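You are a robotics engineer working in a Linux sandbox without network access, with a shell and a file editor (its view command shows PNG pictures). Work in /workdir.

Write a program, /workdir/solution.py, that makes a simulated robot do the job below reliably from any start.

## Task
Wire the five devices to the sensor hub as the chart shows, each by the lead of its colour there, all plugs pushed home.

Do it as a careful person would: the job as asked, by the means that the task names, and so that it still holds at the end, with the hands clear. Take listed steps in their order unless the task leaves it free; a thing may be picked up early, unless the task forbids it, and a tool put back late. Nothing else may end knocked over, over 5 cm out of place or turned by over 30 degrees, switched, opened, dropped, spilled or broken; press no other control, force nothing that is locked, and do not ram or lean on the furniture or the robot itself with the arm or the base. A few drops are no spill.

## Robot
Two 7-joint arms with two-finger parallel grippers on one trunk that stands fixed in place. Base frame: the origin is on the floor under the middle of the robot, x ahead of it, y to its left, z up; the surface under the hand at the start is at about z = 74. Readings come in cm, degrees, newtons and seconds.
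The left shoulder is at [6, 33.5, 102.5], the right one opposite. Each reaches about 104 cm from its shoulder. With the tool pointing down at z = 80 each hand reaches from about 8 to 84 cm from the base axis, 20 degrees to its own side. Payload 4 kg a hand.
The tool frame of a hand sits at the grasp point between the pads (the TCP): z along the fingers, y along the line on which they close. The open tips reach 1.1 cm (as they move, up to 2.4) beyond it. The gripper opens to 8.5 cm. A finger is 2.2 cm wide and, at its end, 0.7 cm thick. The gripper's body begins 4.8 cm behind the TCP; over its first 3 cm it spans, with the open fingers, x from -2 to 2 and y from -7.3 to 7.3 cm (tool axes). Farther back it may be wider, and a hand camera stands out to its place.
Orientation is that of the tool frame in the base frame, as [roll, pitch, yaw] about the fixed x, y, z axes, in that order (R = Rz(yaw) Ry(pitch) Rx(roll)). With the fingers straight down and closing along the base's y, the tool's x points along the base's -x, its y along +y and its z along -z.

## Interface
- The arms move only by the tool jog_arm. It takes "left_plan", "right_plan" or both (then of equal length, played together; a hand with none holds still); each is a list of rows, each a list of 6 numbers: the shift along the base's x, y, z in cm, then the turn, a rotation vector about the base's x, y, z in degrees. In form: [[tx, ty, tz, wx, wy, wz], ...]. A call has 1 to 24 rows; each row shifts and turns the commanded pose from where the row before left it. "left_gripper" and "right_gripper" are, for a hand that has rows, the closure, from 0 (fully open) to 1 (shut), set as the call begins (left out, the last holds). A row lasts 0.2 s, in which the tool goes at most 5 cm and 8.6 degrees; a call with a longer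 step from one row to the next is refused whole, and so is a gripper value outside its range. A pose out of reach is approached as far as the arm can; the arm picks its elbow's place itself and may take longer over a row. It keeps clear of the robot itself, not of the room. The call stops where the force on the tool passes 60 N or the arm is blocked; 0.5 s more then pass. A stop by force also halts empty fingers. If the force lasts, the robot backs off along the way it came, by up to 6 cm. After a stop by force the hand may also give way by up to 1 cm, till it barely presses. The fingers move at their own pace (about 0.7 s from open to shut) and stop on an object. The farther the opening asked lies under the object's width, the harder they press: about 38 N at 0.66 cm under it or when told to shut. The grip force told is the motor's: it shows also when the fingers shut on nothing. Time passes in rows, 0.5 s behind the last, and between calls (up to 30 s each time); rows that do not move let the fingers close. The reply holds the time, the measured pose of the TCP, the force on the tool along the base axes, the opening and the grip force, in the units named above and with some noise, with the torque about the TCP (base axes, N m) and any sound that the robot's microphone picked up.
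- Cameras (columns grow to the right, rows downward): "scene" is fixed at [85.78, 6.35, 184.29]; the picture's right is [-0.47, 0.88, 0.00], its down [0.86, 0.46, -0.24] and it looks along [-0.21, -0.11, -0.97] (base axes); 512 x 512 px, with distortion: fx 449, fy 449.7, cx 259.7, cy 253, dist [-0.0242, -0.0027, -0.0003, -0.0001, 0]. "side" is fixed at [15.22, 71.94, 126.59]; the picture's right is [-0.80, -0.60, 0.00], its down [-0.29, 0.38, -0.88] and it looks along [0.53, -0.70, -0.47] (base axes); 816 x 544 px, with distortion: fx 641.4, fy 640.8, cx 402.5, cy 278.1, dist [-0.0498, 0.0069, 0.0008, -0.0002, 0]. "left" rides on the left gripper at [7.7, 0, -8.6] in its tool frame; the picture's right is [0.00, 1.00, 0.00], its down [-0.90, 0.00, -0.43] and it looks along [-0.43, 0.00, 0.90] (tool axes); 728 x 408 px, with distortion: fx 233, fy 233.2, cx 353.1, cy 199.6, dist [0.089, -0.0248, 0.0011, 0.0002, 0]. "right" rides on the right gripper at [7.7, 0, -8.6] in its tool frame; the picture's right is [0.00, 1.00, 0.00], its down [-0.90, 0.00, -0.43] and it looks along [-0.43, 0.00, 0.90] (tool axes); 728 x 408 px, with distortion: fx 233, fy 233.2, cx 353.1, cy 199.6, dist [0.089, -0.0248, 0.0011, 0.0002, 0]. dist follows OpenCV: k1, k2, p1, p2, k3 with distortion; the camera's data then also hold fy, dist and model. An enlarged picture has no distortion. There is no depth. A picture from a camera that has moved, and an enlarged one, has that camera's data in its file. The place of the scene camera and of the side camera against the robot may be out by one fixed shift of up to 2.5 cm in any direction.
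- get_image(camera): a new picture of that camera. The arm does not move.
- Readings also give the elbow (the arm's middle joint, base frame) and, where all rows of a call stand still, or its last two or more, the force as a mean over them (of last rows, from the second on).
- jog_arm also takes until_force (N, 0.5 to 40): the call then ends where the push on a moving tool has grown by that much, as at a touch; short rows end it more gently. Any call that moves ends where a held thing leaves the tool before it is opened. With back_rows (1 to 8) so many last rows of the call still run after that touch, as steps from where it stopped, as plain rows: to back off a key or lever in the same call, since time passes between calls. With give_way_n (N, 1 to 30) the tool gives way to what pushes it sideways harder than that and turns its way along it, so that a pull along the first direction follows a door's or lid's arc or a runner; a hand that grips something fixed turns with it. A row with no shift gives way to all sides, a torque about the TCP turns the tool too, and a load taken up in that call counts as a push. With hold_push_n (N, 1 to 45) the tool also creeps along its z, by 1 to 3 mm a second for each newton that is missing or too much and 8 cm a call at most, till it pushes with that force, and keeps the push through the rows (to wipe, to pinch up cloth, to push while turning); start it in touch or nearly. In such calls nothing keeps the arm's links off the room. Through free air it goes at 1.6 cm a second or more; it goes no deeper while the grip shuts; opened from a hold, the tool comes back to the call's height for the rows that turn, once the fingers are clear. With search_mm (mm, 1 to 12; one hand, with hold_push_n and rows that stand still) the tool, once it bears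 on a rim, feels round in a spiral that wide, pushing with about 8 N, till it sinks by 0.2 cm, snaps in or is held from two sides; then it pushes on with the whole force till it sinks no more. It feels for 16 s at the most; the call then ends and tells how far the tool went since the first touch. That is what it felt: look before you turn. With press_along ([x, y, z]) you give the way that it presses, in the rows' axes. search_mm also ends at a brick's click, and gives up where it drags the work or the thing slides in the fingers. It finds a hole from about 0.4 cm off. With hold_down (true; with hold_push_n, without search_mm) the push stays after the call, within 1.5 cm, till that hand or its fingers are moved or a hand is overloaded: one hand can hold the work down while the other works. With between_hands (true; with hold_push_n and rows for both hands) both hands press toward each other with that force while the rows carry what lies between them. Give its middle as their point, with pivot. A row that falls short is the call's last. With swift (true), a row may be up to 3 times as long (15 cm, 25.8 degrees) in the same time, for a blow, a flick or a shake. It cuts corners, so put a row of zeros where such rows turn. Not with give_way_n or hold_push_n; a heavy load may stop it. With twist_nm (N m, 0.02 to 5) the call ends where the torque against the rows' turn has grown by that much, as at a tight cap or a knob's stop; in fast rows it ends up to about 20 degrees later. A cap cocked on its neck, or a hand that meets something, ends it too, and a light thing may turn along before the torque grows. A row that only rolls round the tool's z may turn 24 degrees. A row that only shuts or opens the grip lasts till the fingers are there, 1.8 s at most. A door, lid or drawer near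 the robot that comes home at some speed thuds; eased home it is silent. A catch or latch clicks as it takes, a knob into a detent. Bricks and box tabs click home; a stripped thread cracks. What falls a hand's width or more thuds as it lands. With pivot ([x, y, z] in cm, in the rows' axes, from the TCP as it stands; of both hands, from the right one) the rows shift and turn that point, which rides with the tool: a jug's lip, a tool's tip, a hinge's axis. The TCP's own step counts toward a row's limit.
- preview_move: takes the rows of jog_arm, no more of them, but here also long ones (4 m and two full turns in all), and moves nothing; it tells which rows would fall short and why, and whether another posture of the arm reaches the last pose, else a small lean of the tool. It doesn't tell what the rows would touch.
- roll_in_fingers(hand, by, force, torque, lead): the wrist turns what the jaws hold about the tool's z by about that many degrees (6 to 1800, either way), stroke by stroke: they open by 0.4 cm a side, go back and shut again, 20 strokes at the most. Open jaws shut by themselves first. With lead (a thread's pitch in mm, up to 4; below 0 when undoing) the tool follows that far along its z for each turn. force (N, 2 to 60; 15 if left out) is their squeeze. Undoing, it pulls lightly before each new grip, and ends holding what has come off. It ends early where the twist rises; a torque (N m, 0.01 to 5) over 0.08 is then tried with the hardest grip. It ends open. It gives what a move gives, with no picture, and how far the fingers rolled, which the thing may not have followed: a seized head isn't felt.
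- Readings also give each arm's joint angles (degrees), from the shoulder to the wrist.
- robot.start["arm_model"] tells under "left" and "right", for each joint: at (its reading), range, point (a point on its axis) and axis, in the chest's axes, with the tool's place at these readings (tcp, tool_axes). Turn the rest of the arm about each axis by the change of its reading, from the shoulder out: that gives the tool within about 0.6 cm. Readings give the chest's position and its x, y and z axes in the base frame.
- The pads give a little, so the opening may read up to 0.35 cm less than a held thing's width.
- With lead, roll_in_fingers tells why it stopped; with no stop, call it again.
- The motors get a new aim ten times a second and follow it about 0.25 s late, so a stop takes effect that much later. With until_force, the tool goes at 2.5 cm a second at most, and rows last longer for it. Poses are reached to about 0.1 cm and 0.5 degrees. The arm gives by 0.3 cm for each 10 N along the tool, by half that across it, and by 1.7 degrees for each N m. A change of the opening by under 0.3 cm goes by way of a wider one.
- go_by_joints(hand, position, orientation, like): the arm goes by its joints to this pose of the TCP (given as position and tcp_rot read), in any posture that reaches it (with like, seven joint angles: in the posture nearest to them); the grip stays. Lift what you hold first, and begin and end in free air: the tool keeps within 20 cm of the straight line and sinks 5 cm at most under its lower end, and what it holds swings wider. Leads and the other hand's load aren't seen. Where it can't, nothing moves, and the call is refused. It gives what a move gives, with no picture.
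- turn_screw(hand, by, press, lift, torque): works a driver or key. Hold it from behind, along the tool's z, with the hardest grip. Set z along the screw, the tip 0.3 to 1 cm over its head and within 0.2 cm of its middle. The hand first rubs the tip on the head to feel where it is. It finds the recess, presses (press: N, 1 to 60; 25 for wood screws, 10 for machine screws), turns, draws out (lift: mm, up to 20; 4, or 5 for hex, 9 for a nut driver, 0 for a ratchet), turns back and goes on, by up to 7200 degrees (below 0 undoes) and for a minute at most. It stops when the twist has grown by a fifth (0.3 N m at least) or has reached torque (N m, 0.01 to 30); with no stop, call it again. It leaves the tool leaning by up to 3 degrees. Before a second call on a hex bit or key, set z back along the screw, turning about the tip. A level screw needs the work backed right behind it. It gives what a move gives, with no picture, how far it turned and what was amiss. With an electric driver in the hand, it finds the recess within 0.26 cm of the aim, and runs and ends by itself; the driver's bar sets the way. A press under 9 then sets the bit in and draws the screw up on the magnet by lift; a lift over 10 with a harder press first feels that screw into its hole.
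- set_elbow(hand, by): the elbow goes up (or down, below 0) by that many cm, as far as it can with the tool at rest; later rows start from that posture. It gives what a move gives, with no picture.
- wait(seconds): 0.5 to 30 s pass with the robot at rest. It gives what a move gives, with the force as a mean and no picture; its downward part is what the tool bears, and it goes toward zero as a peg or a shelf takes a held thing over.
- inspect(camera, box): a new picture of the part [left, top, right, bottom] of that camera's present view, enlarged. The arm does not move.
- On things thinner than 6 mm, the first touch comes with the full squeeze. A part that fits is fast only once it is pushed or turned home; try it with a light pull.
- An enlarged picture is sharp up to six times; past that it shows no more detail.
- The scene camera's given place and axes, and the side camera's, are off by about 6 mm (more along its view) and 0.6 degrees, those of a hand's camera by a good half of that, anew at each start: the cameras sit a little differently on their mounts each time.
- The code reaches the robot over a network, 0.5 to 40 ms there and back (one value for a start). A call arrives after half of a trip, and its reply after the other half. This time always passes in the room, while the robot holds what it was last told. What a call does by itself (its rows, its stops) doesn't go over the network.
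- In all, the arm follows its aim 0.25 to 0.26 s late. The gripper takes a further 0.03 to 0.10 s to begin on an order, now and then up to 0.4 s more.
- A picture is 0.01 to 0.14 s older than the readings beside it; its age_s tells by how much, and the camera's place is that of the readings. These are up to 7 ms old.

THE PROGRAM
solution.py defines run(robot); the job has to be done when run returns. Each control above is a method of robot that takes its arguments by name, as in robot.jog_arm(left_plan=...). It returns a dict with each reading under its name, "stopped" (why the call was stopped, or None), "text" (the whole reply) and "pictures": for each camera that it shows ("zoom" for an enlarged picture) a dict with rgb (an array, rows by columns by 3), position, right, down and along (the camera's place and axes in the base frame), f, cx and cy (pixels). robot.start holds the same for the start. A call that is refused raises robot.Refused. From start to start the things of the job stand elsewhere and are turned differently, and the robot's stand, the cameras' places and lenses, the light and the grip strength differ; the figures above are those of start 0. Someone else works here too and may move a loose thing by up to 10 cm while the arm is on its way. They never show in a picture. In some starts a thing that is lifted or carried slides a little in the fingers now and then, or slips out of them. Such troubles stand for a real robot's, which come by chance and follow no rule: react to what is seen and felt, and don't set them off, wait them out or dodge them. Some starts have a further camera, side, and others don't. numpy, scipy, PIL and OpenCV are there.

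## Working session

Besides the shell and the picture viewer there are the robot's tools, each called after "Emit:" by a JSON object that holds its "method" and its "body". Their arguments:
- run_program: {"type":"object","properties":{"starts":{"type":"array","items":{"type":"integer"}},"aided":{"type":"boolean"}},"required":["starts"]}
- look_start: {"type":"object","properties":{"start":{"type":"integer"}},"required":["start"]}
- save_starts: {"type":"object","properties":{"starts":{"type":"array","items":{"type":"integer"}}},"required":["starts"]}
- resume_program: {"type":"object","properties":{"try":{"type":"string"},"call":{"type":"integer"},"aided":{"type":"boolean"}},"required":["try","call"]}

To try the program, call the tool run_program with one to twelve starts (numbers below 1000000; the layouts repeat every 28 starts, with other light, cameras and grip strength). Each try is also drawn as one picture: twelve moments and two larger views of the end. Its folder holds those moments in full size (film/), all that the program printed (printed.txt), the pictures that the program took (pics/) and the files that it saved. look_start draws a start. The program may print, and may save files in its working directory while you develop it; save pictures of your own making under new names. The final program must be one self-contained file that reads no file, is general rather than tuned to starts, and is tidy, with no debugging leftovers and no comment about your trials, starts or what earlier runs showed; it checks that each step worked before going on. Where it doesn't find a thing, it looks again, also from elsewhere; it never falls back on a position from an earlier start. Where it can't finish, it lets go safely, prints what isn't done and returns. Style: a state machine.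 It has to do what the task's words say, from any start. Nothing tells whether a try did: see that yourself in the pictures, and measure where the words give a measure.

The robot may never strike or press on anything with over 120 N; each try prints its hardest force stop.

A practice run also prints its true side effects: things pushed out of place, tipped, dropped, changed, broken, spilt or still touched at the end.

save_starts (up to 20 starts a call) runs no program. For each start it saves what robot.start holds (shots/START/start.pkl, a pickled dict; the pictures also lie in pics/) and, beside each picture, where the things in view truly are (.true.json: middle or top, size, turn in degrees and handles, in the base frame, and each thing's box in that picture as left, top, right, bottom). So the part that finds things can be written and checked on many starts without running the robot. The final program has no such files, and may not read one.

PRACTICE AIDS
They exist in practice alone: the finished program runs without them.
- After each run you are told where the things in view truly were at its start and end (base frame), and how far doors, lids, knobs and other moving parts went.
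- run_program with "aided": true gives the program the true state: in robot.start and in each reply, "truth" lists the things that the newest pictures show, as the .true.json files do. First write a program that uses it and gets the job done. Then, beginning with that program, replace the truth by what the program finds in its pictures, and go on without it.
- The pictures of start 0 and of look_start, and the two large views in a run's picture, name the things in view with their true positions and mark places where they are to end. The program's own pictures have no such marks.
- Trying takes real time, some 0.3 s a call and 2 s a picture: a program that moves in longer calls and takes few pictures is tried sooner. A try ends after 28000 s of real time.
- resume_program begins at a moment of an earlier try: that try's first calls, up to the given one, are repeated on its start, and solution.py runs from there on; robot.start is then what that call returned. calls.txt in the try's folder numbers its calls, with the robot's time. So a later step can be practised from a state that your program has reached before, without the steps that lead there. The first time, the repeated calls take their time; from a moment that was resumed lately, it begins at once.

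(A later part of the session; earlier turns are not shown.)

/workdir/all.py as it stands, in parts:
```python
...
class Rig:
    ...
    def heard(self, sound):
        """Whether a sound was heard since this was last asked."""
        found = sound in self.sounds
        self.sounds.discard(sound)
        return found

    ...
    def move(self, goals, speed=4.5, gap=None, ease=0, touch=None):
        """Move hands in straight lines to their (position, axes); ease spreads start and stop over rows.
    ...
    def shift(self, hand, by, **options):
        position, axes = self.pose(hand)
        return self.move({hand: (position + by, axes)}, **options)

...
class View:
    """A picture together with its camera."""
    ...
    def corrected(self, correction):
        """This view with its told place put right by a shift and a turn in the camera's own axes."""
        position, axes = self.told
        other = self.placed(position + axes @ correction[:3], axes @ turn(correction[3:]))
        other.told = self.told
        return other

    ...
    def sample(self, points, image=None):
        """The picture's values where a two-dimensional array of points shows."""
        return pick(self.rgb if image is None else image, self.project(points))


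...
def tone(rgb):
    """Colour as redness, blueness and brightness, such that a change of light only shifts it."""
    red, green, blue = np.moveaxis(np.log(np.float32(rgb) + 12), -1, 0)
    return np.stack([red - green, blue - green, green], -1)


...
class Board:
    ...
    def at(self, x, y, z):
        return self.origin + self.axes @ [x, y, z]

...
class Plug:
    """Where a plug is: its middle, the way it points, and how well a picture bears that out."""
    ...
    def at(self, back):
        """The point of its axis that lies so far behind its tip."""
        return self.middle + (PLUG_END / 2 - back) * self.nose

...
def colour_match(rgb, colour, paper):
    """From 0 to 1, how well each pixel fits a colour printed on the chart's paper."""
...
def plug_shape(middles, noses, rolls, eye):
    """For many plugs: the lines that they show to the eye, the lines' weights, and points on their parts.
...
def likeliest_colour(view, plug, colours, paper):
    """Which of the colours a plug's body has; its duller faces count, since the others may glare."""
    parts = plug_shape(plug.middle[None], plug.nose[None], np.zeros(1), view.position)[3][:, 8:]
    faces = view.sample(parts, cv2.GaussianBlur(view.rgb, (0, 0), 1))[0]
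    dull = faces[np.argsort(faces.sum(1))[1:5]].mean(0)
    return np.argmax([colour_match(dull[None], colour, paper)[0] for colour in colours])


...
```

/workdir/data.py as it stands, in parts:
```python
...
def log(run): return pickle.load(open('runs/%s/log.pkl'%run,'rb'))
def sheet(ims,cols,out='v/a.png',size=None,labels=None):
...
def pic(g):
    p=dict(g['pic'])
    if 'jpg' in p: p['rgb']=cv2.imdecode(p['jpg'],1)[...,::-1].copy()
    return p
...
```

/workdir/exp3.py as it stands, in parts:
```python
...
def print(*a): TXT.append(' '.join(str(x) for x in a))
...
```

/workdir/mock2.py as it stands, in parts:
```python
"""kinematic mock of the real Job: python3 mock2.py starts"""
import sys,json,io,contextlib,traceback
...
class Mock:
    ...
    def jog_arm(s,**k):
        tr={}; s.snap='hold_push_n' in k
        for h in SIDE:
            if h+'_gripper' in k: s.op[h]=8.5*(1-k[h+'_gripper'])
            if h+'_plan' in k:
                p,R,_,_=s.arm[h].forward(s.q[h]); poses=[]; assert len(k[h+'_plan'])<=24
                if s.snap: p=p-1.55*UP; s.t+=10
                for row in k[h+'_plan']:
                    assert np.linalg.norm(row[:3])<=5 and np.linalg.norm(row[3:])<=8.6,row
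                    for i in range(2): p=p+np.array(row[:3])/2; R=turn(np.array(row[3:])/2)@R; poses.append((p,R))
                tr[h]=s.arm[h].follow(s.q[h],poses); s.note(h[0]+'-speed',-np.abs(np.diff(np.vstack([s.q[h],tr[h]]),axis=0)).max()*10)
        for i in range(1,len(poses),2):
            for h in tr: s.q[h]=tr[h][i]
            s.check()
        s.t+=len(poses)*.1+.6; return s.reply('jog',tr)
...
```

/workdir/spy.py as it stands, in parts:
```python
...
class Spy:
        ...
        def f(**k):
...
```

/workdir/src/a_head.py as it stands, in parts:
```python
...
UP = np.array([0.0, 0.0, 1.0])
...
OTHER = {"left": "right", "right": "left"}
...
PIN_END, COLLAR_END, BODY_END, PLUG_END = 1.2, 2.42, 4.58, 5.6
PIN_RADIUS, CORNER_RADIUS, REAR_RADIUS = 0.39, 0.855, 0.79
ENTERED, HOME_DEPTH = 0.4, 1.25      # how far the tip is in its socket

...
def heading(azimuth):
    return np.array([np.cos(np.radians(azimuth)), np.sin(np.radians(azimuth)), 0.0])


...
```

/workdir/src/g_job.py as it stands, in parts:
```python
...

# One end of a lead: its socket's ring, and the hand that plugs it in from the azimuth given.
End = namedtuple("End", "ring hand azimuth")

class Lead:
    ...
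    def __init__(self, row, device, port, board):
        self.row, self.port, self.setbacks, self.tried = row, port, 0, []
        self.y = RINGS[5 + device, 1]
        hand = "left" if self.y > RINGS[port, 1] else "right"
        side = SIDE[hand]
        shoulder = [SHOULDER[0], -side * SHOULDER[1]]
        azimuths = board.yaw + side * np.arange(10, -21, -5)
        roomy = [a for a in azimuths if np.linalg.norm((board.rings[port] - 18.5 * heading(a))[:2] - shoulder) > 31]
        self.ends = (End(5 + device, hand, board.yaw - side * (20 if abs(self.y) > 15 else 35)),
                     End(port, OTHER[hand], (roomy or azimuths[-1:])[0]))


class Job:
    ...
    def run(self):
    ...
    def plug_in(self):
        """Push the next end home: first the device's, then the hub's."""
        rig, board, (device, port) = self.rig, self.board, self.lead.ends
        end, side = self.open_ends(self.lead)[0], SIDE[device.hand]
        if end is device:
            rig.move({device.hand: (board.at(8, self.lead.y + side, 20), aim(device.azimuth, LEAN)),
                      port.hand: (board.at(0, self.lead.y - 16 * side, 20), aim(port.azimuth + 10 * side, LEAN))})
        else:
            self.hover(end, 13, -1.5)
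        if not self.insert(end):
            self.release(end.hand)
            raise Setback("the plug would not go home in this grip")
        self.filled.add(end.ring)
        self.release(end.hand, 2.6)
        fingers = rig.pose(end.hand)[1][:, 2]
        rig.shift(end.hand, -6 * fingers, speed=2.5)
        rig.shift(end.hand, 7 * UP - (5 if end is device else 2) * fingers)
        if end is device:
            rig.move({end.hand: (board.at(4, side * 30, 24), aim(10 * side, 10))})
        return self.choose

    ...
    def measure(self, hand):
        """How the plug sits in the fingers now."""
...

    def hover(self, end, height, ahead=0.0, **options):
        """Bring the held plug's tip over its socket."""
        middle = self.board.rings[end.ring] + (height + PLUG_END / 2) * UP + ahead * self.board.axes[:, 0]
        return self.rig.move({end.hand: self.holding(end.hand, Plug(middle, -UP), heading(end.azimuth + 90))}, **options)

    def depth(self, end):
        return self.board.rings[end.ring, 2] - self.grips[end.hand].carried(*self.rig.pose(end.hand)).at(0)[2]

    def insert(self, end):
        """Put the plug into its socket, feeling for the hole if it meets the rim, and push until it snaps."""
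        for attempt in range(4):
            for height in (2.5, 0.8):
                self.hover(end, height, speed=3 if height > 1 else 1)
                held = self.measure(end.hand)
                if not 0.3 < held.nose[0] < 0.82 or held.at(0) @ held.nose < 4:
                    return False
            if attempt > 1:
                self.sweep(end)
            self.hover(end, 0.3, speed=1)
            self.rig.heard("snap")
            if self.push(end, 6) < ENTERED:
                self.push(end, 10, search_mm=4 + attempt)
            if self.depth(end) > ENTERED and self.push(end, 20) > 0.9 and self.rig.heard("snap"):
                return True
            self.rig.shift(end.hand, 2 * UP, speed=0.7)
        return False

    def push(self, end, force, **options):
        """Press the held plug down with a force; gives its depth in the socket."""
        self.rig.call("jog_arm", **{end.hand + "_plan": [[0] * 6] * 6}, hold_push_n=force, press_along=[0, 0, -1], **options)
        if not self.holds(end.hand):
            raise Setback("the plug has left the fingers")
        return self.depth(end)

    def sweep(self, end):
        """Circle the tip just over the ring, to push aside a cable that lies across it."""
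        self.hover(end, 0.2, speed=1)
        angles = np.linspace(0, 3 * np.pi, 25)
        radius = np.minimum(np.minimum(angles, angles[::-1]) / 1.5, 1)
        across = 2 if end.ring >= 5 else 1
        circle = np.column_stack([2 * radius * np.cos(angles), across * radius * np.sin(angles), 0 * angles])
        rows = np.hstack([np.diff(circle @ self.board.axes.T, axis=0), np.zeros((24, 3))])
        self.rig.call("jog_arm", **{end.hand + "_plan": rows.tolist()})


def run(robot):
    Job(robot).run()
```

View /workdir/v/a.png

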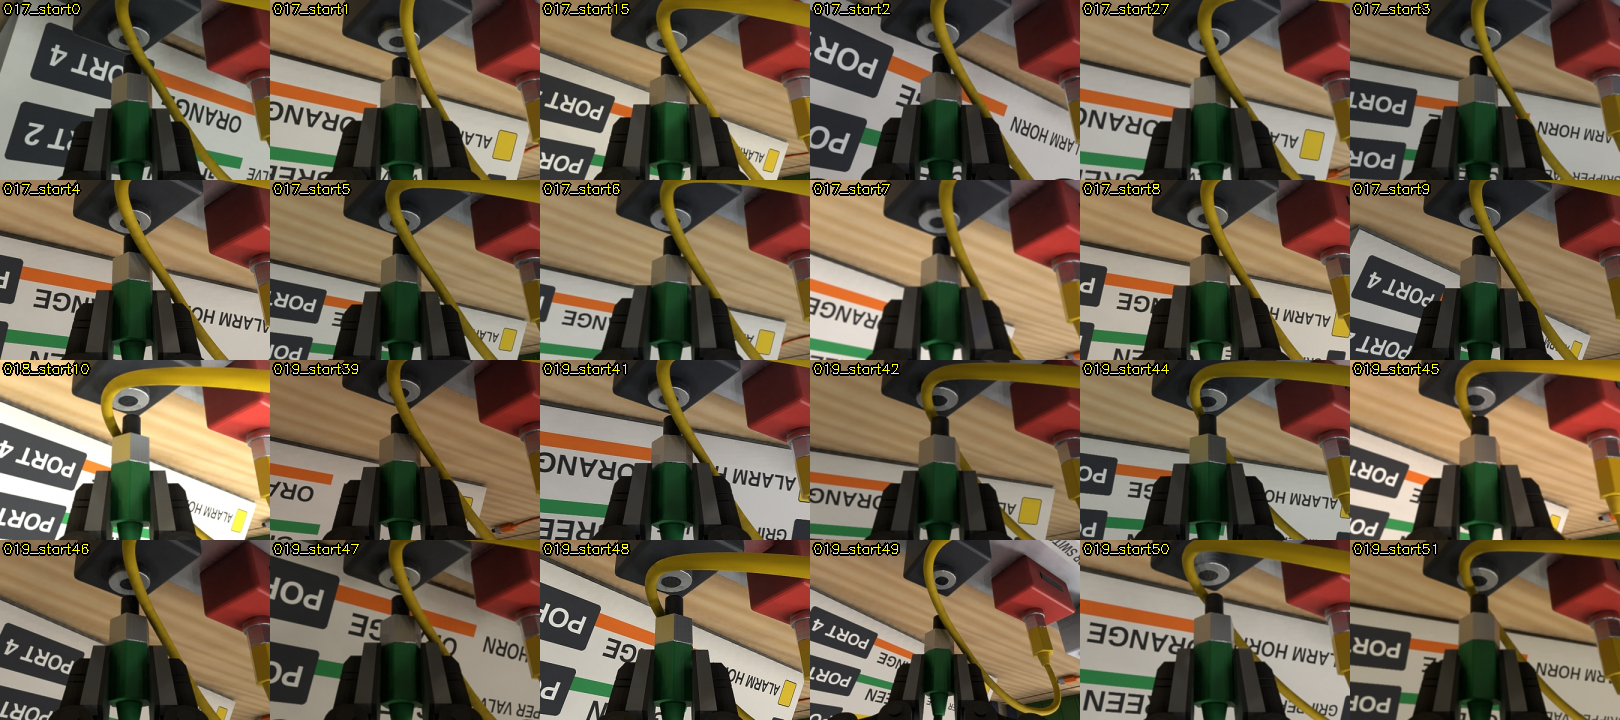

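```bash
cd /workdir && python - <<'E'
s=open('src/g_job.py').read()
s=s.replace('''# One end of a lead: its socket's ring, and the hand that plugs it in from the azimuth given.
End = namedtuple("End", "ring hand azimuth")''','''# One end of a lead: its socket's ring, the hand that plugs it in, the azimuth that this hand faces,
# and the azimuth of the socket's open side, away from the other leads.
End = namedtuple("End", "ring hand azimuth open_side")''')
s=s.replace('''        self.ends = (End(5 + device, hand, board.yaw - side * (20 if abs(self.y) > 15 else 35)),
                     End(port, OTHER[hand], (roomy or azimuths[-1:])[0]))''','''        to_device, to_port = board.yaw - side * (20 if abs(self.y) > 15 else 35), (roomy or azimuths[-1:])[0]
        self.ends = End(5 + device, hand, to_device, to_device + 90 * side), End(port, OTHER[hand], to_port, to_port + 180)''')
s=s.replace("self.hover(end, 13, -1.5)","self.hover(end, 13, 1.5)")
s=s.replace('''    def hover(self, end, height, ahead=0.0, **options):
        """Bring the held plug's tip over its socket."""
        middle = self.board.rings[end.ring] + (height + PLUG_END / 2) * UP + ahead * self.board.axes[:, 0]
        return self.rig.move(''','''    def hover(self, end, height, aside=0.0, **options):
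        """Bring the held plug's tip over its socket, or so far towards its open side."""
        middle = self.board.rings[end.ring] + (height + PLUG_END / 2) * UP + aside * heading(end.open_side)
        self.rig.move(''')
a=s.index('    def insert(self, end):'); b=s.index('    def push(self, end')
s=s[:a]+'''    def insert(self, end):
        """Put the plug into its socket, feeling for the hole if it meets the rim, and push until it snaps.

        The plug comes in from the side, so that a cable over the socket is pushed away and not pinched.
        """
        for attempt, aside in enumerate((3, -3, 3, -3)):
            self.hover(end, 2.5, aside, speed=3)
            if not self.well_held(end.hand):
                return False
            self.hover(end, 0.4, aside, speed=1)
            if attempt:
                self.hover(end, 0.3, -0.8 * aside, speed=1)
            self.hover(end, 0.6, speed=1)
            if not self.well_held(end.hand):
                return False
            self.hover(end, 0.3, speed=1)
            self.rig.heard("snap")
            if self.push(end, 10) < ENTERED:
                self.push(end, 10, search_mm=4 + attempt)
            if self.depth(end) > ENTERED and self.push(end, 20) > 0.9 and self.rig.heard("snap"):
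                return True
            self.rig.shift(end.hand, 5 * UP, speed=0.7)
        return False

    def well_held(self, hand):
        held = self.measure(hand)
        return 0.3 < held.nose[0] < 0.82 and held.at(0) @ held.nose > 4

'''+s[b:]
a=s.index('    def sweep(self, end):'); b=s.index('\ndef run(robot):')
s=s[:a].rstrip()+'\n\n'+s[b:]
open('src/g_job.py','w').write(s)
s=open('src/a_head.py').read()
s=s.replace("ENTERED, HOME_DEPTH = 0.4, 1.25","ENTERED, HOME_DEPTH = 0.45, 1.25")
open('src/a_head.py','w').write(s)
s=open('mock2.py').read()
s=s.replace("if s.snap: p=p-1.55*UP; s.t+=10","if s.snap: p=p-(.5 if k['hold_push_n']>15 else 1.05)*UP")
open('mock2.py','w').write(s)
E
tail -30 src/g_job.py; (python mock2.py 1 5 15 27 22 2 > m4.txt 2>&1 &); for s in 39 42; do echo == $s; awk '{n=$1+0} (n>=155 && n<=208) {print; p=1} /^    (room|cand)/ && p {print} n>208{exit}' runs/019_start$s/log.txt | grep -v " set \| go_ " | cut -c1-190 | head -42; done
```

```text
                return False
            self.hover(end, 0.4, aside, speed=1)
            if attempt:
                self.hover(end, 0.3, -0.8 * aside, speed=1)
            self.hover(end, 0.6, speed=1)
            if not self.well_held(end.hand):
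                return False
            self.hover(end, 0.3, speed=1)
            self.rig.heard("snap")
            if self.push(end, 10) < ENTERED:
                self.push(end, 10, search_mm=4 + attempt)
            if self.depth(end) > ENTERED and self.push(end, 20) > 0.9 and self.rig.heard("snap"):
                return True
            self.rig.shift(end.hand, 5 * UP, speed=0.7)
        return False

    def well_held(self, hand):
        held = self.measure(hand)
        return 0.3 < held.nose[0] < 0.82 and held.at(0) @ held.nose > 4

    def push(self, end, force, **options):
        """Press the held plug down with a force; gives its depth in the socket."""
        self.rig.call("jog_arm", **{end.hand + "_plan": [[0] * 6] * 6}, hold_push_n=force, press_along=[0, 0, -1], **options)
        if not self.holds(end.hand):
            raise Setback("the plug has left the fingers")
        return self.depth(end)


def run(robot):
    Job(robot).run()
== 39
155 jog 262.2 seek:890 L [54.96, 32.38, 102.29] op 8.52 q [-28, 35, -52, 76, 27, 82, 133] ey 45 F [0, 0, 1] R [54.73, -27.45, 102.21] op 8.54 q [-26, 38, -60, 76, 33, 84, 123] ey -45 F [0, -
    candidates [('r', [43.0, -39.0]), ('r', [45.0, -39.0]), ('r', [65.0, -57.0]), ('r', [52.0, -8.0]), ('r', [62.0, -9.0]), ('r', [53.0, 0.0]), ('r', [54.0, -7.0]), ('l', [53.0, 9.0])]
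  158 fit seek:893>sight:1094 r black score 0.66 col grey at [ 42.83 -39.04  74.09] nose [-1.   -0.01  0.03] moved [-0.18 -0.41 -0.63] err [-0.07 -0.14 -0.61] cpu 1.0
  159 fit seek:893>sight:1094 r black score 0.35 col black at [ 44.23 -38.8   74.64] nose [ 0.99 -0.06 -0.11] moved [-0.58  0.03 -0.08] err [ 1.33  0.1  -0.06] cpu 1.0
  160 fit seek:893>sight:1094 r black score 0.47 col black at [ 65.14 -56.83  73.66] nose [-0.39  0.86  0.32] moved [-0.04 -0.15 -1.05] err [-12.56 -18.63  -1.04] cpu 0.9
  161 fit seek:893>sight:1094 r black score 0.44 col black at [52.21 -7.57 74.36] nose [-0.93 -0.18  0.31] moved [ 0.06  0.52 -1.36] err [ 9.31 31.33 -0.34] cpu 1.1
  162 fit seek:893>sight:1094 r black score 0.40 col black at [62.2  -9.18 76.07] nose [-0.95 -0.15  0.26] moved [ 0.14 -0.08 -0.15] err [-15.5   29.02   1.37] cpu 1.0
163 jog 271.6 seek:890 L [53.05, 14.59, 102.04] op 8.52 q [-5, 36, -50, 73, 27, 83, 113] ey 36 F [-1, 1, 0] R [52.96, -9.31, 102.6] op 8.54 q [0, 41, -56, 67, 33, 88, 105] ey -34 F [0, 0, 0]
    candidates [('l', [64.0, 48.0]), ('r', [63.0, -38.0]), ('l', [63.0, 41.0]), ('l', [64.0, 43.0]), ('l', [51.0, 12.0]), ('r', [53.0, 0.0]), ('r', [43.0, -39.0]), ('l', [53.0, 9.0])]
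  166 fit seek:893>sight:1094 l black score 0.48 col black at [64.7  49.45 73.73] nose [0.44 0.9  0.05] moved [ 0.5   1.93 -0.99] err [-13.    87.65  -0.97] cpu 1.0
  167 fit seek:893>sight:1094 r black score 0.46 col black at [ 63.81 -39.64  73.67] nose [-0.41  0.91  0.1 ] moved [ 0.39 -1.17 -1.05] err [-13.89  -1.44  -1.03] cpu 0.9
  168 fit seek:893>sight:1094 l black score 0.37 col black at [62.99 39.28 75.75] nose [-0.43 -0.83  0.34] moved [-0.4  -1.65  1.03] err [-14.71  77.48   1.05] cpu 1.0
  169 fit seek:893>sight:1094 l black score 0.29 col black at [64.92 42.71 73.94] nose [-0.44 -0.83  0.34] moved [ 1.33 -0.21 -0.78] err [-12.78  80.91  -0.76] cpu 1.1
  170 fit seek:893>sight:1094 l black score 0.40 col black at [52.29 12.63 78.93] nose [-1.   -0.02 -0.09] moved [1.32 0.58 0.46] err [ 9.39 51.53  4.23] cpu 1.1
171 jog 281.4 seek:890 L [58.86, 32.56, 104.42] op 8.52 q [-27, 26, -50, 87, 37, 64, 124] ey 42 F [0, 0, 0] R [58.71, -27.69, 104.06] op 8.54 q [-23, 29, -56, 86, 43, 68, 114] ey -41 F [1, 0
    candidates [('r', [78.0, -38.0]), ('l', [59.0, 38.0]), ('l', [63.0, 26.0]), ('r', [62.0, -9.0]), ('r', [64.0, -8.0]), ('r', [62.0, -9.0]), ('l', [63.0, 11.0]), ('l', [63.0, 23.0])]
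  174 fit seek:893>sight:1094 r black score 0.75 col black at [ 77.79 -38.22  74.6 ] nose [1.   0.01 0.  ] moved [-0.23 -0.11 -0.12] err [ 0.09 -0.02 -0.1 ] cpu 1.0
    room 0
  175 fit seek:893>sight:1094 l black score 0.46 col orange at [59.72 38.24 74.84] nose [-1.    0.04 -0.03] moved [1.14 0.31 0.12] err [-17.98  76.44   0.14] cpu 1.1
  176 fit seek:893>sight:1094 l black score 0.12 col grey at [63.49 24.85 75.91] nose [ 0.94 -0.09 -0.34] moved [ 0.22 -0.73  0.44] err [-14.21  63.05   1.21] cpu 1.0
  177 fit seek:893>sight:1094 r black score 0.42 col black at [62.59 -8.54 78.71] nose [0.62 0.74 0.26] moved [ 0.24  0.56 -1.26] err [-15.11  29.66   4.01] cpu 0.9
  178 fit seek:893>sight:1094 r black score 0.37 col black at [62.8  -9.2  81.19] nose [ 0.08  0.96 -0.26] moved [-1.09 -1.29  1.22] err [-14.9   29.     6.49] cpu 1.0
179 jog 291.6 seek:890 L [49.99, 24.3, 98.36] op 8.52 q [-22, 31, -52, 90, 26, 72, 120] ey 41 F [0, 0, 0] R [50.09, -19.5, 98.27] op 8.54 q [-18, 36, -60, 87, 32, 76, 110] ey -41 F [0, 0, 0]
    candidates [('l', [59.0, 54.0]), ('r', [59.0, -46.0]), ('l', [59.0, 48.0]), ('l', [59.0, 50.0]), ('r', [60.0, -49.0]), ('l', [53.0, 9.0]), ('r', [43.0, -39.0]), ('r', [62.0, -52.0])]
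  182 fit seek:893>sight:1094 l black score 0.41 col black at [59.41 54.13 75.39] nose [ 0.42  0.86 -0.3 ] moved [-0.    0.2   0.67] err [-18.29  92.33   0.69] cpu 1.0
  183 fit seek:893>sight:1094 r black score 0.39 col black at [ 58.63 -46.59  75.09] nose [ 0.43 -0.84 -0.33] moved [-0.17 -0.92  0.37] err [15.73 -7.69  0.39] cpu 1.1
  184 fit seek:893>sight:1094 l black score 0.34 col black at [58.4  46.32 75.75] nose [-0.44 -0.83  0.34] moved [-0.21 -1.42  1.03] err [15.5  85.22  1.05] cpu 0.9
  185 fit seek:893>sight:1094 l black score 0.27 col black at [59.16 52.03 73.68] nose [-0.03 -0.94  0.34] moved [ 0.16  2.09 -1.04] err [-18.54  90.23  -1.02] cpu 1.1
  186 fit seek:893>sight:1094 r black score 0.45 col black at [ 60.73 -50.36  74.64] nose [-0.48  0.81  0.34] moved [ 0.54 -1.09 -0.08] err [-16.97 -12.16  -0.06] cpu 1.0
187 wai 300.4 recover:1070 
188 jog 301.8 seek:890 L [54.86, 32.99, 102.07] op 8.52 q [-29, 35, -51, 76, 27, 82, 133] ey 45 F [0, 0, 0] R [54.89, -27.42, 102.4] op 8.54 q [-25, 38, -60, 75, 32, 84, 123] ey -45 F [0, 0,
    candidates [('r', [51.0, -4.0]), ('r', [53.0, 0.0]), ('r', [54.0, -7.0]), ('r', [43.0, -39.0]), ('l', [54.0, 7.0]), ('l', [65.0, 59.0]), ('r', [65.0, -51.0]), ('r', [52.0, -8.0])]
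  191 fit seek:893>sight:1094 r black score 0.32 col grey at [52.54 -3.56 78.22] nose [ 0.79 -0.57  0.24] moved [ 1.26  0.35 -0.25] err [ 9.64 35.34  3.52] cpu 1.1
  192 fit seek:893>sight:1094 r black score 0.49 col black at [53.34 -0.35 79.67] nose [-0.18  0.93 -0.32] moved [-0.11 -0.58  1.2 ] err [10.44 38.55  4.97] cpu 0.9
  193 fit seek:893>sight:1094 r black score 0.31 col grey at [53.51 -7.47 79.58] nose [ 0.01 -0.96 -0.29] moved [-0.28 -0.68  1.11] err [10.61 31.43  4.88] cpu 1.1
  194 fit seek:893>sight:1094 r black score 0.71 col black at [ 42.84 -38.98  74.26] nose [-1.   -0.01  0.03] moved [-0.18 -0.35 -0.46] err [-0.06 -0.08 -0.44] cpu 1.0
    room 0
195 jog 310.1 pick:905>rest:1186 L [54.87, 32.52, 102.28] op 8.52 q [-28, 34, -52, 76, 27, 81, 133] ey 45 F [1, 0, 0] 
196 jog 311.7 pick:906 R [54.86, -27.37, 102.43] op 3.18 q [-25, 38, -60, 75, 32, 84, 123] ey -44 F [0, 0, 0] 
198 jog 320.6 pick:908 R [41.39, -38.78, 86.0] op 3.18 q [-34, 26, -33, 118, 22, 42, -12] ey -44 F [-1, 0, 0] 
  199 fit pick:909>lying:1125 r black score 0.67 col black at [ 42.84 -39.01  74.65] nose [-1.   -0.02 -0.02] moved [-0.06 -0.21 -0.07] err [-0.06 -0.11 -0.05] cpu 1.1
200 jog 323.0 pick:911 R [40.99, -39.14, 79.23] op 3.18 q [-29, 34, -26, 122, 29, 29, -17] ey -45 F [0, 1, 0] 
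== 42
  156 fit seek:893>sight:1094 r black score 0.64 col grey at [ 45.85 -38.03  74.98] nose [-1.   -0.01 -0.04] moved [-0.15  0.22  0.3 ] err [-0.05  0.17  0.28] cpu 1.0
  157 fit seek:893>sight:1094 r black score 0.36 col black at [55.31 -7.88 80.13] nose [-0.64 -0.69  0.34] moved [ 0.15 -0.5   0.7 ] err [ 9.41 30.32  5.43] cpu 1.0
  158 fit seek:893>sight:1094 r black score 0.30 col grey at [ 46.92 -37.47  76.06] nose [ 0.97 -0.03 -0.26] moved [-1.08  0.78  1.38] err [1.02 0.73 1.36] cpu 1.0
  159 fit seek:893>sight:1094 r black score 0.41 col black at [57.29 -8.65 74.9 ] nose [-0.92 -0.19  0.34] moved [ 0.49  0.46 -1.28] err [11.39 29.55  0.2 ] cpu 1.0
  160 fit seek:893>sight:1094 l black score 0.37 col black at [46.58  4.04 77.24] nose [ 0.04 -0.98 -0.21] moved [ 0.04 -0.51 -1.19] err [ 0.68 42.24  2.54] cpu 1.1
161 jog 261.5 seek:890 L [47.98, 14.69, 101.93] op 8.51 q [-9, 31, -54, 83, 25, 79, 110] ey 37 F [0, 0, 0] R [47.78, -9.45, 102.3] op 8.46 q [-4, 36, -60, 78, 31, 83, 100] ey -35 F [0, 0, -1
    candidates [('l', [59.0, 46.0]), ('r', [58.0, -40.0]), ('l', [60.0, 49.0]), ('l', [61.0, 51.0]), ('l', [62.0, 52.0]), ('r', [61.0, -46.0]), ('l', [58.0, 40.0]), ('r', [60.0, -44.0])]
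  164 fit seek:893>sight:1094 l black score 0.46 col black at [59.86 47.99 73.7 ] nose [-0.48 -0.88 -0.01] moved [ 0.63  1.65 -0.98] err [13.96 86.19 -1.  ] cpu 1.0
  165 fit seek:893>sight:1094 r black score 0.42 col black at [ 58.85 -42.13  73.65] nose [ 0.45 -0.89 -0.06] moved [ 0.65 -1.87 -1.03] err [12.95 -3.93 -1.05] cpu 1.1
  166 fit seek:893>sight:1094 l black score 0.46 col black at [60.69 49.63 73.71] nose [0.46 0.88 0.15] moved [ 0.86  0.89 -0.97] err [14.79 87.83 -0.99] cpu 1.0
  167 fit seek:893>sight:1094 l black score 0.48 col black at [62.11 52.36 73.98] nose [-0.43 -0.83  0.34] moved [ 1.08  1.82 -0.7 ] err [16.21 90.56 -0.72] cpu 1.1
  168 fit seek:893>sight:1094 l black score 0.48 col black at [61.48 51.15 75.18] nose [-0.43 -0.84  0.33] moved [-0.55 -1.19  0.5 ] err [15.58 89.35  0.48] cpu 1.0
169 jog 271.0 seek:890 L [53.64, 32.51, 104.51] op 8.51 q [-32, 19, -52, 96, 32, 61, 125] ey 41 F [0, 2, 0] R [53.77, -27.76, 104.14] op 8.46 q [-30, 24, -62, 94, 41, 66, 112] ey -42 F [-1, 
    candidates [('r', [46.0, -38.0]), ('r', [48.0, -38.0]), ('r', [80.0, -39.0]), ('r', [59.0, -8.0]), ('r', [57.0, -9.0]), ('l', [58.0, 23.0]), ('l', [58.0, 13.0])]
  172 fit seek:893>sight:1094 r black score 0.69 col grey at [ 45.9  -38.06  74.75] nose [-1.   -0.01 -0.04] moved [0.1  0.2  0.07] err [0.   0.14 0.05] cpu 1.0
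  173 fit seek:893>sight:1094 r black score 0.34 col grey at [ 47.08 -37.69  75.65] nose [ 0.98 -0.1  -0.18] moved [-0.92  0.57  0.97] err [1.18 0.51 0.95] cpu 1.1
  174 fit seek:893>sight:1094 r black score 0.70 col black at [ 80.64 -38.4   74.68] nose [ 1.   -0.01 -0.  ] moved [0.84 0.27 0.  ] err [-0.06  0.1  -0.02] cpu 1.0
    room 0
  175 fit seek:893>sight:1094 r black score 0.38 col black at [56.84 -9.15 81.15] nose [ 0.63  0.74 -0.22] moved [-1.87 -1.35  1.22] err [10.94 29.05  6.45] cpu 1.1
  176 fit seek:893>sight:1094 r black score 0.42 col black at [57.54 -8.11 78.34] nose [0.67 0.68 0.29] moved [ 0.04  1.04 -0.83] err [11.64 30.09  3.64] cpu 1.1
177 jog 281.2 seek:890 L [44.88, 24.59, 98.17] op 8.51 q [-28, 25, -56, 99, 23, 68, 120] ey 42 F [-1, 0, -1] R [44.95, -19.23, 98.07] op 8.46 q [-22, 31, -64, 96, 29, 71, 107] ey -42 F [1, -
    candidates [('l', [55.0, 53.0]), ('r', [54.0, -46.0]), ('l', [57.0, 59.0]), ('l', [56.0, 57.0]), ('r', [56.0, -52.0]), ('r', [55.0, -50.0]), ('r', [58.0, -54.0]), ('l', [54.0, 47.0])]
  180 fit seek:893>sight:1094 l black score 0.43 col black at [55.06 54.46 73.7 ] nose [-0.5  -0.8   0.34] moved [ 0.43  1.52 -0.98] err [ 9.16 92.66 -1.  ] cpu 1.0
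  181 fit seek:893>sight:1094 r black score 0.43 col black at [ 54.1  -48.21  73.66] nose [-0.47  0.83  0.3 ] moved [ 0.5  -1.95 -1.02] err [  8.2  -10.01  -1.04] cpu 1.0
  182 fit seek:893>sight:1094 l black score 0.46 col black at [58.32 60.7  73.91] nose [ 0.45  0.87 -0.2 ] moved [ 1.09  1.95 -0.77] err [12.42 98.9  -0.79] cpu 1.0
  183 fit seek:893>sight:1094 l black score 0.47 col black at [57.19 58.58 73.78] nose [ 0.44  0.85 -0.3 ] moved [ 0.96  1.83 -0.9 ] err [11.29 96.78 -0.92] cpu 0.9
  184 fit seek:893>sight:1094 r black score 0.47 col black at [ 57.05 -53.96  73.77] nose [ 0.44 -0.89 -0.07] moved [ 1.05 -2.1  -0.91] err [ 11.15 -15.76  -0.93] cpu 0.9
185 wai 289.2 recover:1070 
186 jog 290.6 seek:890 L [49.86, 32.55, 102.19] op 8.51 q [-34, 29, -55, 86, 24, 78, 132] ey 45 F [0, 0, 0] R [49.87, -27.53, 102.27] op 8.46 q [-32, 34, -65, 85, 30, 81, 120] ey -46 F [0, 0
    candidates [('r', [47.0, -8.0]), ('r', [48.0, 0.0]), ('r', [46.0, -4.0]), ('l', [60.0, 59.0]), ('r', [49.0, -7.0]), ('l', [47.0, 5.0]), ('r', [60.0, -52.0]), ('l', [48.0, 9.0])]
  189 fit seek:893>sight:1094 r black score 0.43 col black at [47.03 -7.7  74.85] nose [-0.91 -0.24  0.34] moved [ 0.38  0.44 -1.33] err [ 1.13 30.5   0.15] cpu 1.0
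  190 fit seek:893>sight:1094 r black score 0.46 col black at [48.24 -0.36 79.61] nose [-0.19  0.93 -0.3 ] moved [-0.15 -0.68  1.18] err [ 2.34 37.84  4.91] cpu 1.2
  191 fit seek:893>sight:1094 r black score 0.31 col grey at [46.39 -4.9  79.7 ] nose [0.48 0.88 0.  ] moved [ 0.15 -1.1   1.27] err [ 0.49 33.3   5.  ] cpu 1.1
  192 fit seek:893>sight:1094 l black score 0.25 col grey at [59.93 56.89 75.75] nose [-0.46 -0.82  0.34] moved [-0.31 -1.65  1.07] err [14.03 95.09  1.05] cpu 0.9
  193 fit seek:893>sight:1094 r black score 0.38 col black at [48.27 -7.19 79.29] nose [-0.03  1.    0.08] moved [-0.29 -0.34  0.86] err [ 2.37 31.01  4.59] cpu 1.0
194 jog 300.1 seek:890 L [47.58, 14.42, 102.12] op 8.51 q [-9, 30, -53, 83, 24, 78, 110] ey 37 F [1, 0, 0] R [47.55, -9.37, 102.3] op 8.46 q [-3, 36, -60, 78, 31, 83, 100] ey -35 F [0, 0, 0]
    candidates [('r', [60.0, -44.0]), ('r', [61.0, -46.0]), ('l', [58.0, 40.0]), ('r', [62.0, -49.0]), ('l', [46.0, 12.0]), ('l', [58.0, 42.0]), ('l', [48.0, 9.0]), ('r', [58.0, -40.0])]
  197 fit seek:893>sight:1094 r black score 0.46 col black at [ 61.1  -46.56  73.71] nose [-0.42  0.84  0.33] moved [ 1.1  -2.1  -0.97] err [15.2  -8.36 -0.99] cpu 1.0
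  198 fit seek:893>sight:1094 r black score 0.48 col black at [ 61.95 -48.23  73.76] nose [ 0.44 -0.87 -0.24] moved [ 0.95 -1.77 -0.92] err [ 16.05 -10.03  -0.94] cpu 1.2
  199 fit seek:893>sight:1094 l black score 0.33 col black at [57.84 38.51 75.77] nose [-0.46 -0.82  0.34] moved [-0.39 -1.63  1.09] err [11.94 76.71  1.07] cpu 0.9
  200 fit seek:893>sight:1094 r black score 0.50 col black at [ 61.98 -48.27  75.58] nose [ 0.45 -0.85 -0.27] moved [-0.22  0.59  0.9 ] err [ 16.08 -10.07   0.88] cpu 1.2
  201 fit seek:893>sight:1094 l black score 0.37 col black at [46.89 12.6  79.56] nose [-1.   -0.01 -0.07] moved [1.11 0.58 1.13] err [ 0.99 50.8   4.86] cpu 1.1
```

```bash
cd /workdir && cat > t_bg.py <<'E'
from data import *
NAMES=['grey','black','yellow','green','orange']
rows=[]
for d in sorted(glob.glob('runs/01[789]_start*')):
    for g in pickle.load(open(d+'/log.pkl','rb')):
        if 'fit' not in g or not g['truth'] or not re.match('seek|pick|catch',g['tag']): continue
        m,n,s=g['fit']; T=[t for t in g['truth'] if t['name'] in('grey plug','black plug') and np.linalg.norm((np.array(t['centre'])-m)*[1,1,.4])<.5]
        if not T or s<.5: continue
        rows.append(dict(run=d[5:],n=g['n'],tag=g['tag'].split(':')[0]+('L' if 'lying' in g['tag'] else ''),true=T[0]['name'][:-5],pic=g['pic'],fit=g['fit'],cor=g['correction'],colours=g['colours']))
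pickle.dump(rows,open('bg.pkl','wb')); print(len(rows))
E
python t_bg.py; cat > t_bg2.py <<'E'
from data import *
R=pickle.load(open('bg.pkl','rb')); out=[]
for r in R:
    v=View(pic(r)).corrected(r['cor']); p=Plug(*r['fit']); C,paper=r['colours']
    parts=plug_shape(p.middle[None],p.nose[None],np.zeros(1),v.position)[3]; f=v.sample(parts,cv2.GaussianBlur(v.rgb,(0,0),1))[0].astype(float).sum(1)
    dull=np.sort(f[8:])[1:5].mean()
    out.append((r['run'],r['n'],r['tag'],r['true'],likeliest_colour(v,p,C,paper),dull/paper.sum(),C[0].sum()/paper.sum(),C[1].sum()/paper.sum(),np.sort(f[:4])[:2].mean()/paper.sum(),np.sort(f[8:])[0]/paper.sum(),paper.sum()/3))
for tag in('seek','pickL','catch'):
    for c in('grey','black'):
        A=np.array([o[4:] for o in out if o[2]==tag and o[3]==c]); print(tag,c,len(A),'wrong',(A[:,0]!=(c=='black')).sum(),'dull',np.percentile(A[:,1],[0,10,50,90,100]),'min',np.percentile(A[:,5],[0,10,50,90,100]),'pin',np.percentile(A[:,4],[0,50,100]),'chart',np.percentile(A[:,2],[0,100]),np.percentile(A[:,3],[0,100]))
W=[(i,o) for i,o in enumerate(out) if o[2]!='catch' and o[3]=='black']; W.sort(key=lambda a:-a[1][5]); V=[(i,o) for i,o in enumerate(out) if o[2]!='catch' and o[3]=='grey']; V.sort(key=lambda a:a[1][5])
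sheet([pic(R[i])['rgb'] for i,o in W[:8]+V[:8]],4,size=(400,230),labels=['%s %d %s %.2f'%(o[0][4:],o[1],o[3],o[5]) for i,o in W[:8]+V[:8]])
E
python t_bg2.py; cat m4.txt
```

```text
358
seek grey 25 wrong 0 dull [0.43 0.49 0.56 0.65 0.73] min [0.37 0.4  0.49 0.57 0.7 ] pin [0.13 0.18 0.23] chart [0.61 0.72] [0.2  0.27]
seek black 27 wrong 3 dull [0.15 0.16 0.2  0.24 0.26] min [0.14 0.16 0.19 0.23 0.25] pin [0.13 0.19 0.22] chart [0.61 0.72] [0.2  0.27]
pickL grey 55 wrong 0 dull [0.32 0.36 0.42 0.5  0.61] min [0.28 0.31 0.35 0.4  0.46] pin [0.13 0.17 0.23] chart [0.61 0.72] [0.2  0.27]
pickL black 52 wrong 0 dull [0.12 0.14 0.16 0.19 0.21] min [0.1  0.12 0.14 0.17 0.2 ] pin [0.13 0.16 0.22] chart [0.61 0.72] [0.2  0.27]
catch grey 100 wrong 0 dull [0.27 0.33 0.37 0.41 0.45] min [0.24 0.28 0.35 0.4  0.44] pin [0.1  0.13 0.19] chart [0.61 0.72] [0.2  0.27]
catch black 99 wrong 0 dull [0.09 0.11 0.14 0.16 0.18] min [0.07 0.09 0.13 0.15 0.17] pin [0.09 0.13 0.18] chart [0.61 0.72] [0.2  0.27]
1 [48. -8.] t 531 elb 0 go 18 wall=2.9(plug_in:1003) arms=7.9(catch:981) travelz=15.3(survey:854) l-speed=-81.2(plug_in:1001) r-speed=-147.6(plug_in:1001) cable=12.2(catch:965) 
5 [58.  2.] t 540 elb 5 go 18 wall=0.6(survey:854) arms=7.9(catch:981) travelz=20.6(catch:965) l-speed=-90.2(seek:891) r-speed=-78.3(plug_in:990) cable=12.2(catch:965) nudge=-1.2(pick:917) lj6=5.3(plug_in:994) 
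```

View /workdir/v/a.png

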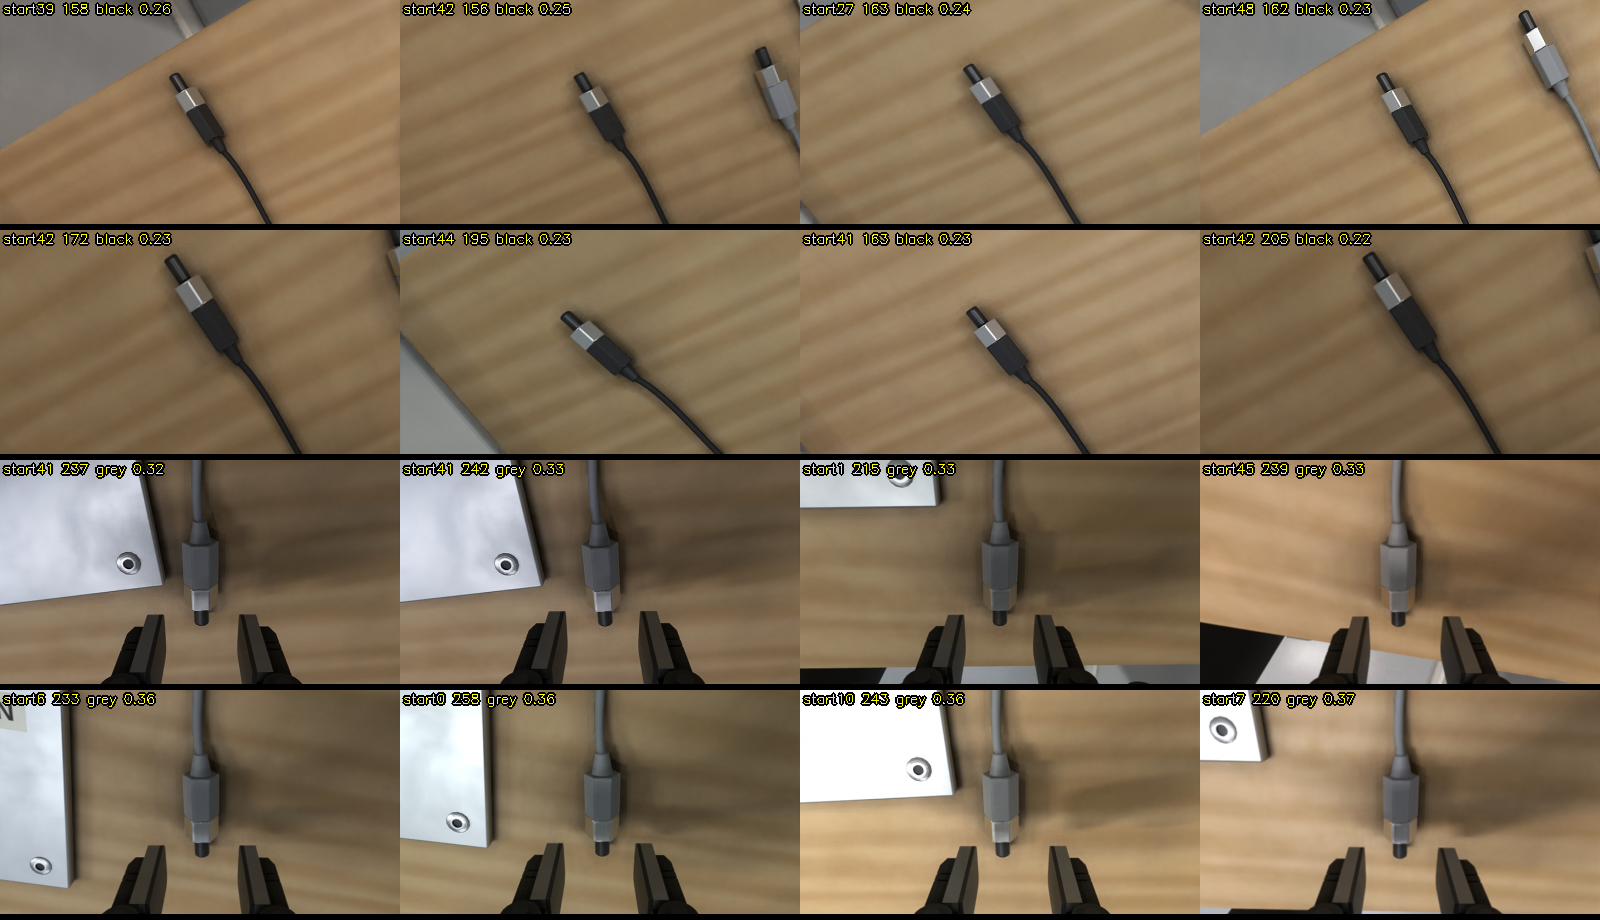

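```bash
cd /workdir && cat > t_bg2.py <<'E'
from data import *
R=pickle.load(open('bg.pkl','rb')); out=[]
for r in R:
    v=View(pic(r)).corrected(r['cor']); p=Plug(*r['fit']); C,paper=r['colours']
    parts=plug_shape(p.middle[None],p.nose[None],np.zeros(1),v.position)[3]; f=v.sample(parts,cv2.GaussianBlur(v.rgb,(0,0),1))[0].astype(float).sum(1)/paper.sum()
    dull=np.sort(f[8:])[1:5].mean(); pin=np.sort(f[:4])[:2].mean()
    out.append((r['tag'],r['true'],dull,dull*np.sqrt(.17/pin),dull*.17/pin,likeliest_colour(v,p,C,paper)))
for tag in('seek','pickL','catch'):
    for c in('grey','black'):
        A=np.array([o[2:] for o in out if o[0]==tag and o[1]==c]); print(tag,c,*[np.percentile(A[:,i],[0,10,50,90,100]) for i in range(3)],(A[:,3]!=(c=='black')).sum())
E
python t_bg2.py
```

```text
seek grey [0.43 0.49 0.56 0.65 0.73] [0.48 0.51 0.55 0.6  0.63] [0.47 0.5  0.53 0.56 0.58] 0
seek black [0.15 0.16 0.2  0.24 0.26] [0.15 0.17 0.2  0.22 0.23] [0.16 0.17 0.19 0.21 0.22] 3
pickL grey [0.32 0.36 0.42 0.5  0.61] [0.35 0.37 0.43 0.48 0.53] [0.33 0.38 0.43 0.47 0.5 ] 0
pickL black [0.12 0.14 0.16 0.19 0.21] [0.12 0.14 0.17 0.19 0.2 ] [0.13 0.15 0.17 0.19 0.19] 0
catch grey [0.27 0.33 0.37 0.41 0.45] [0.32 0.38 0.42 0.44 0.49] [0.35 0.42 0.46 0.53 0.62] 0
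catch black [0.09 0.11 0.14 0.16 0.18] [0.1  0.12 0.15 0.17 0.18] [0.12 0.14 0.17 0.19 0.23] 0
```

```bash
cd /workdir && sed -i "s/t\['name'\] in('grey plug','black plug')/t['name'].endswith(' plug')/; s/seek|pick|catch/seek|pick|catch/" t_bg.py && python t_bg.py && cat > t_bg2.py <<'E'
from data import *
NAMES=['grey','black','yellow','green','orange']
R=pickle.load(open('bg.pkl','rb')); out=[]
for r in R:
    v=View(pic(r)).corrected(r['cor']); p=Plug(*r['fit']); C,paper=r['colours']
    parts=plug_shape(p.middle[None],p.nose[None],np.zeros(1),v.position)[3]; s=v.sample(parts,cv2.GaussianBlur(v.rgb,(0,0),1))[0].astype(float)
    pin=np.sort(s[:4].sum(1))[:2].mean(); faces=s[8:]; dull=faces[np.argsort(faces.sum(1))[1:5]].mean(0); k=NAMES.index(r['true']); m=[]
    for ref in (C.sum(1).min(),0.235*paper.sum()):
        d=np.linalg.norm(tone(C)-tone(dull*ref/pin),axis=1); m.append(np.delete(d,k).min()-d[k])
    d=np.linalg.norm(tone(C)-tone(dull*np.sqrt(1.4*C.sum(1).min()/pin)),axis=1); m.append(np.delete(d,k).min()-d[k])
    d=np.array([np.sqrt(-2*np.log(colour_match(dull[None],c,paper)[0]+1e-30)) for c in C]); m.append(np.delete(d,k).min()-d[k])
    d=np.array([np.sqrt(-2*np.log(colour_match(dull[None]*.7*C.sum(1).min()/pin,c,paper)[0]+1e-30)) for c in C]); m.append(np.delete(d,k).min()-d[k])
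    out.append((r['tag'],r['true'],*m))
for c in NAMES:
    for tag in('seek','pickL','catch'):
        A=np.array([o[2:] for o in out if o[0]==tag and o[1]==c]); print(tag,c,len(A),*[np.percentile(A[:,i],[0,50]) for i in range(A.shape[1])])
E
python t_bg2.py; cat m4.txt
```

```text
894
seek grey 25 [0.78 0.87] [0.72 0.82] [0.7  0.82] [1.57 1.86] [1.62 1.79]
pickL grey 55 [0.27 0.68] [0.27 0.78] [0.37 0.74] [0.6  1.54] [0.65 1.33]
catch grey 100 [0.41 0.79] [0.16 0.83] [0.2  0.68] [0.25 1.1 ] [0.69 1.51]
seek black 27 [0.48 0.71] [0.26 0.61] [0.3  0.59] [-0.24  0.5 ] [0.56 0.89]
pickL black 52 [0.66 0.78] [0.48 0.74] [0.55 0.76] [0.27 0.74] [0.59 0.81]
catch black 99 [0.41 0.82] [0.21 0.76] [0.68 0.86] [0.7  1.09] [0.47 0.96]
seek yellow 29 [0.75 0.84] [0.74 0.84] [0.75 0.84] [1.39 1.58] [1.53 1.7 ]
pickL yellow 61 [0.19 0.64] [0.18 0.71] [0.27 0.69] [1.22 1.58] [1.12 1.57]
catch yellow 100 [0.21 0.78] [0.21 0.78] [0.11 0.79] [0.95 1.53] [1.06 1.53]
seek green 25 [0.74 0.85] [0.7  0.81] [0.67 0.79] [3.43 3.97] [3.78 4.27]
pickL green 51 [0.45 0.68] [0.45 0.72] [0.52 0.7 ] [3.22 3.83] [3.15 3.84]
catch green 97 [0.6  0.79] [0.56 0.79] [0.59 0.74] [3.2  3.98] [3.22 4.05]
seek orange 25 [0.38 0.61] [0.3  0.56] [0.34 0.57] [0.94 1.6 ] [1.03 1.77]
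pickL orange 50 [-0.28  0.86] [-0.32  0.85] [-0.32  0.85] [0.05 1.82] [0.06 1.83]
catch orange 98 [0.29 0.71] [0.19 0.64] [0.43 0.78] [1.48 1.81] [1.38 1.75]
1 [48. -8.] t 531 elb 0 go 18 wall=2.9(plug_in:1003) arms=7.9(catch:981) travelz=15.3(survey:854) l-speed=-81.2(plug_in:1001) r-speed=-147.6(plug_in:1001) cable=12.2(catch:965) 
5 [58.  2.] t 540 elb 5 go 18 wall=0.6(survey:854) arms=7.9(catch:981) travelz=20.6(catch:965) l-speed=-90.2(seek:891) r-speed=-78.3(plug_in:990) cable=12.2(catch:965) nudge=-1.2(pick:917) lj6=5.3(plug_in:994) 
15 [53. 12.] t 557 elb 7 go 28 l-speed=-161.1(seek:891) r-speed=-73.5(plug_in:1001) wall=2.4(plug_in:990) arms=7.9(catch:981) travelz=17.0(seek:891) cable=12.2(catch:965) lj6=-0.7(plug_in:998) 
27 [43. 12.] t 576 elb 9 go 32 l-speed=-139.7(plug_in:1001) r-speed=-93.4(plug_in:1001) wall=1.7(survey:856) arms=7.9(catch:981) travelz=16.4(check:1050) cable=12.2(catch:965) nudge=-1.8(pick:917) 
22 [58. -3.] t 530 elb 5 go 16 l-speed=-69.0(seek:891) r-speed=-105.3(seek:891) wall=1.9(plug_in:1000) arms=7.9(catch:981) travelz=19.3(catch:965) cable=12.2(catch:965) rj6=2.5(plug_in:994) 
2 [53.  7.] t 559 elb 10 go 24 l-speed=-147.1(seek:891) r-speed=-61.5(plug_in:993) wall=1.2(survey:856) arms=7.9(catch:981) travelz=17.0(seek:891) nudge=-0.6(pick:917) cable=12.2(catch:965) lj6=4.7(plug_in:998) 
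```

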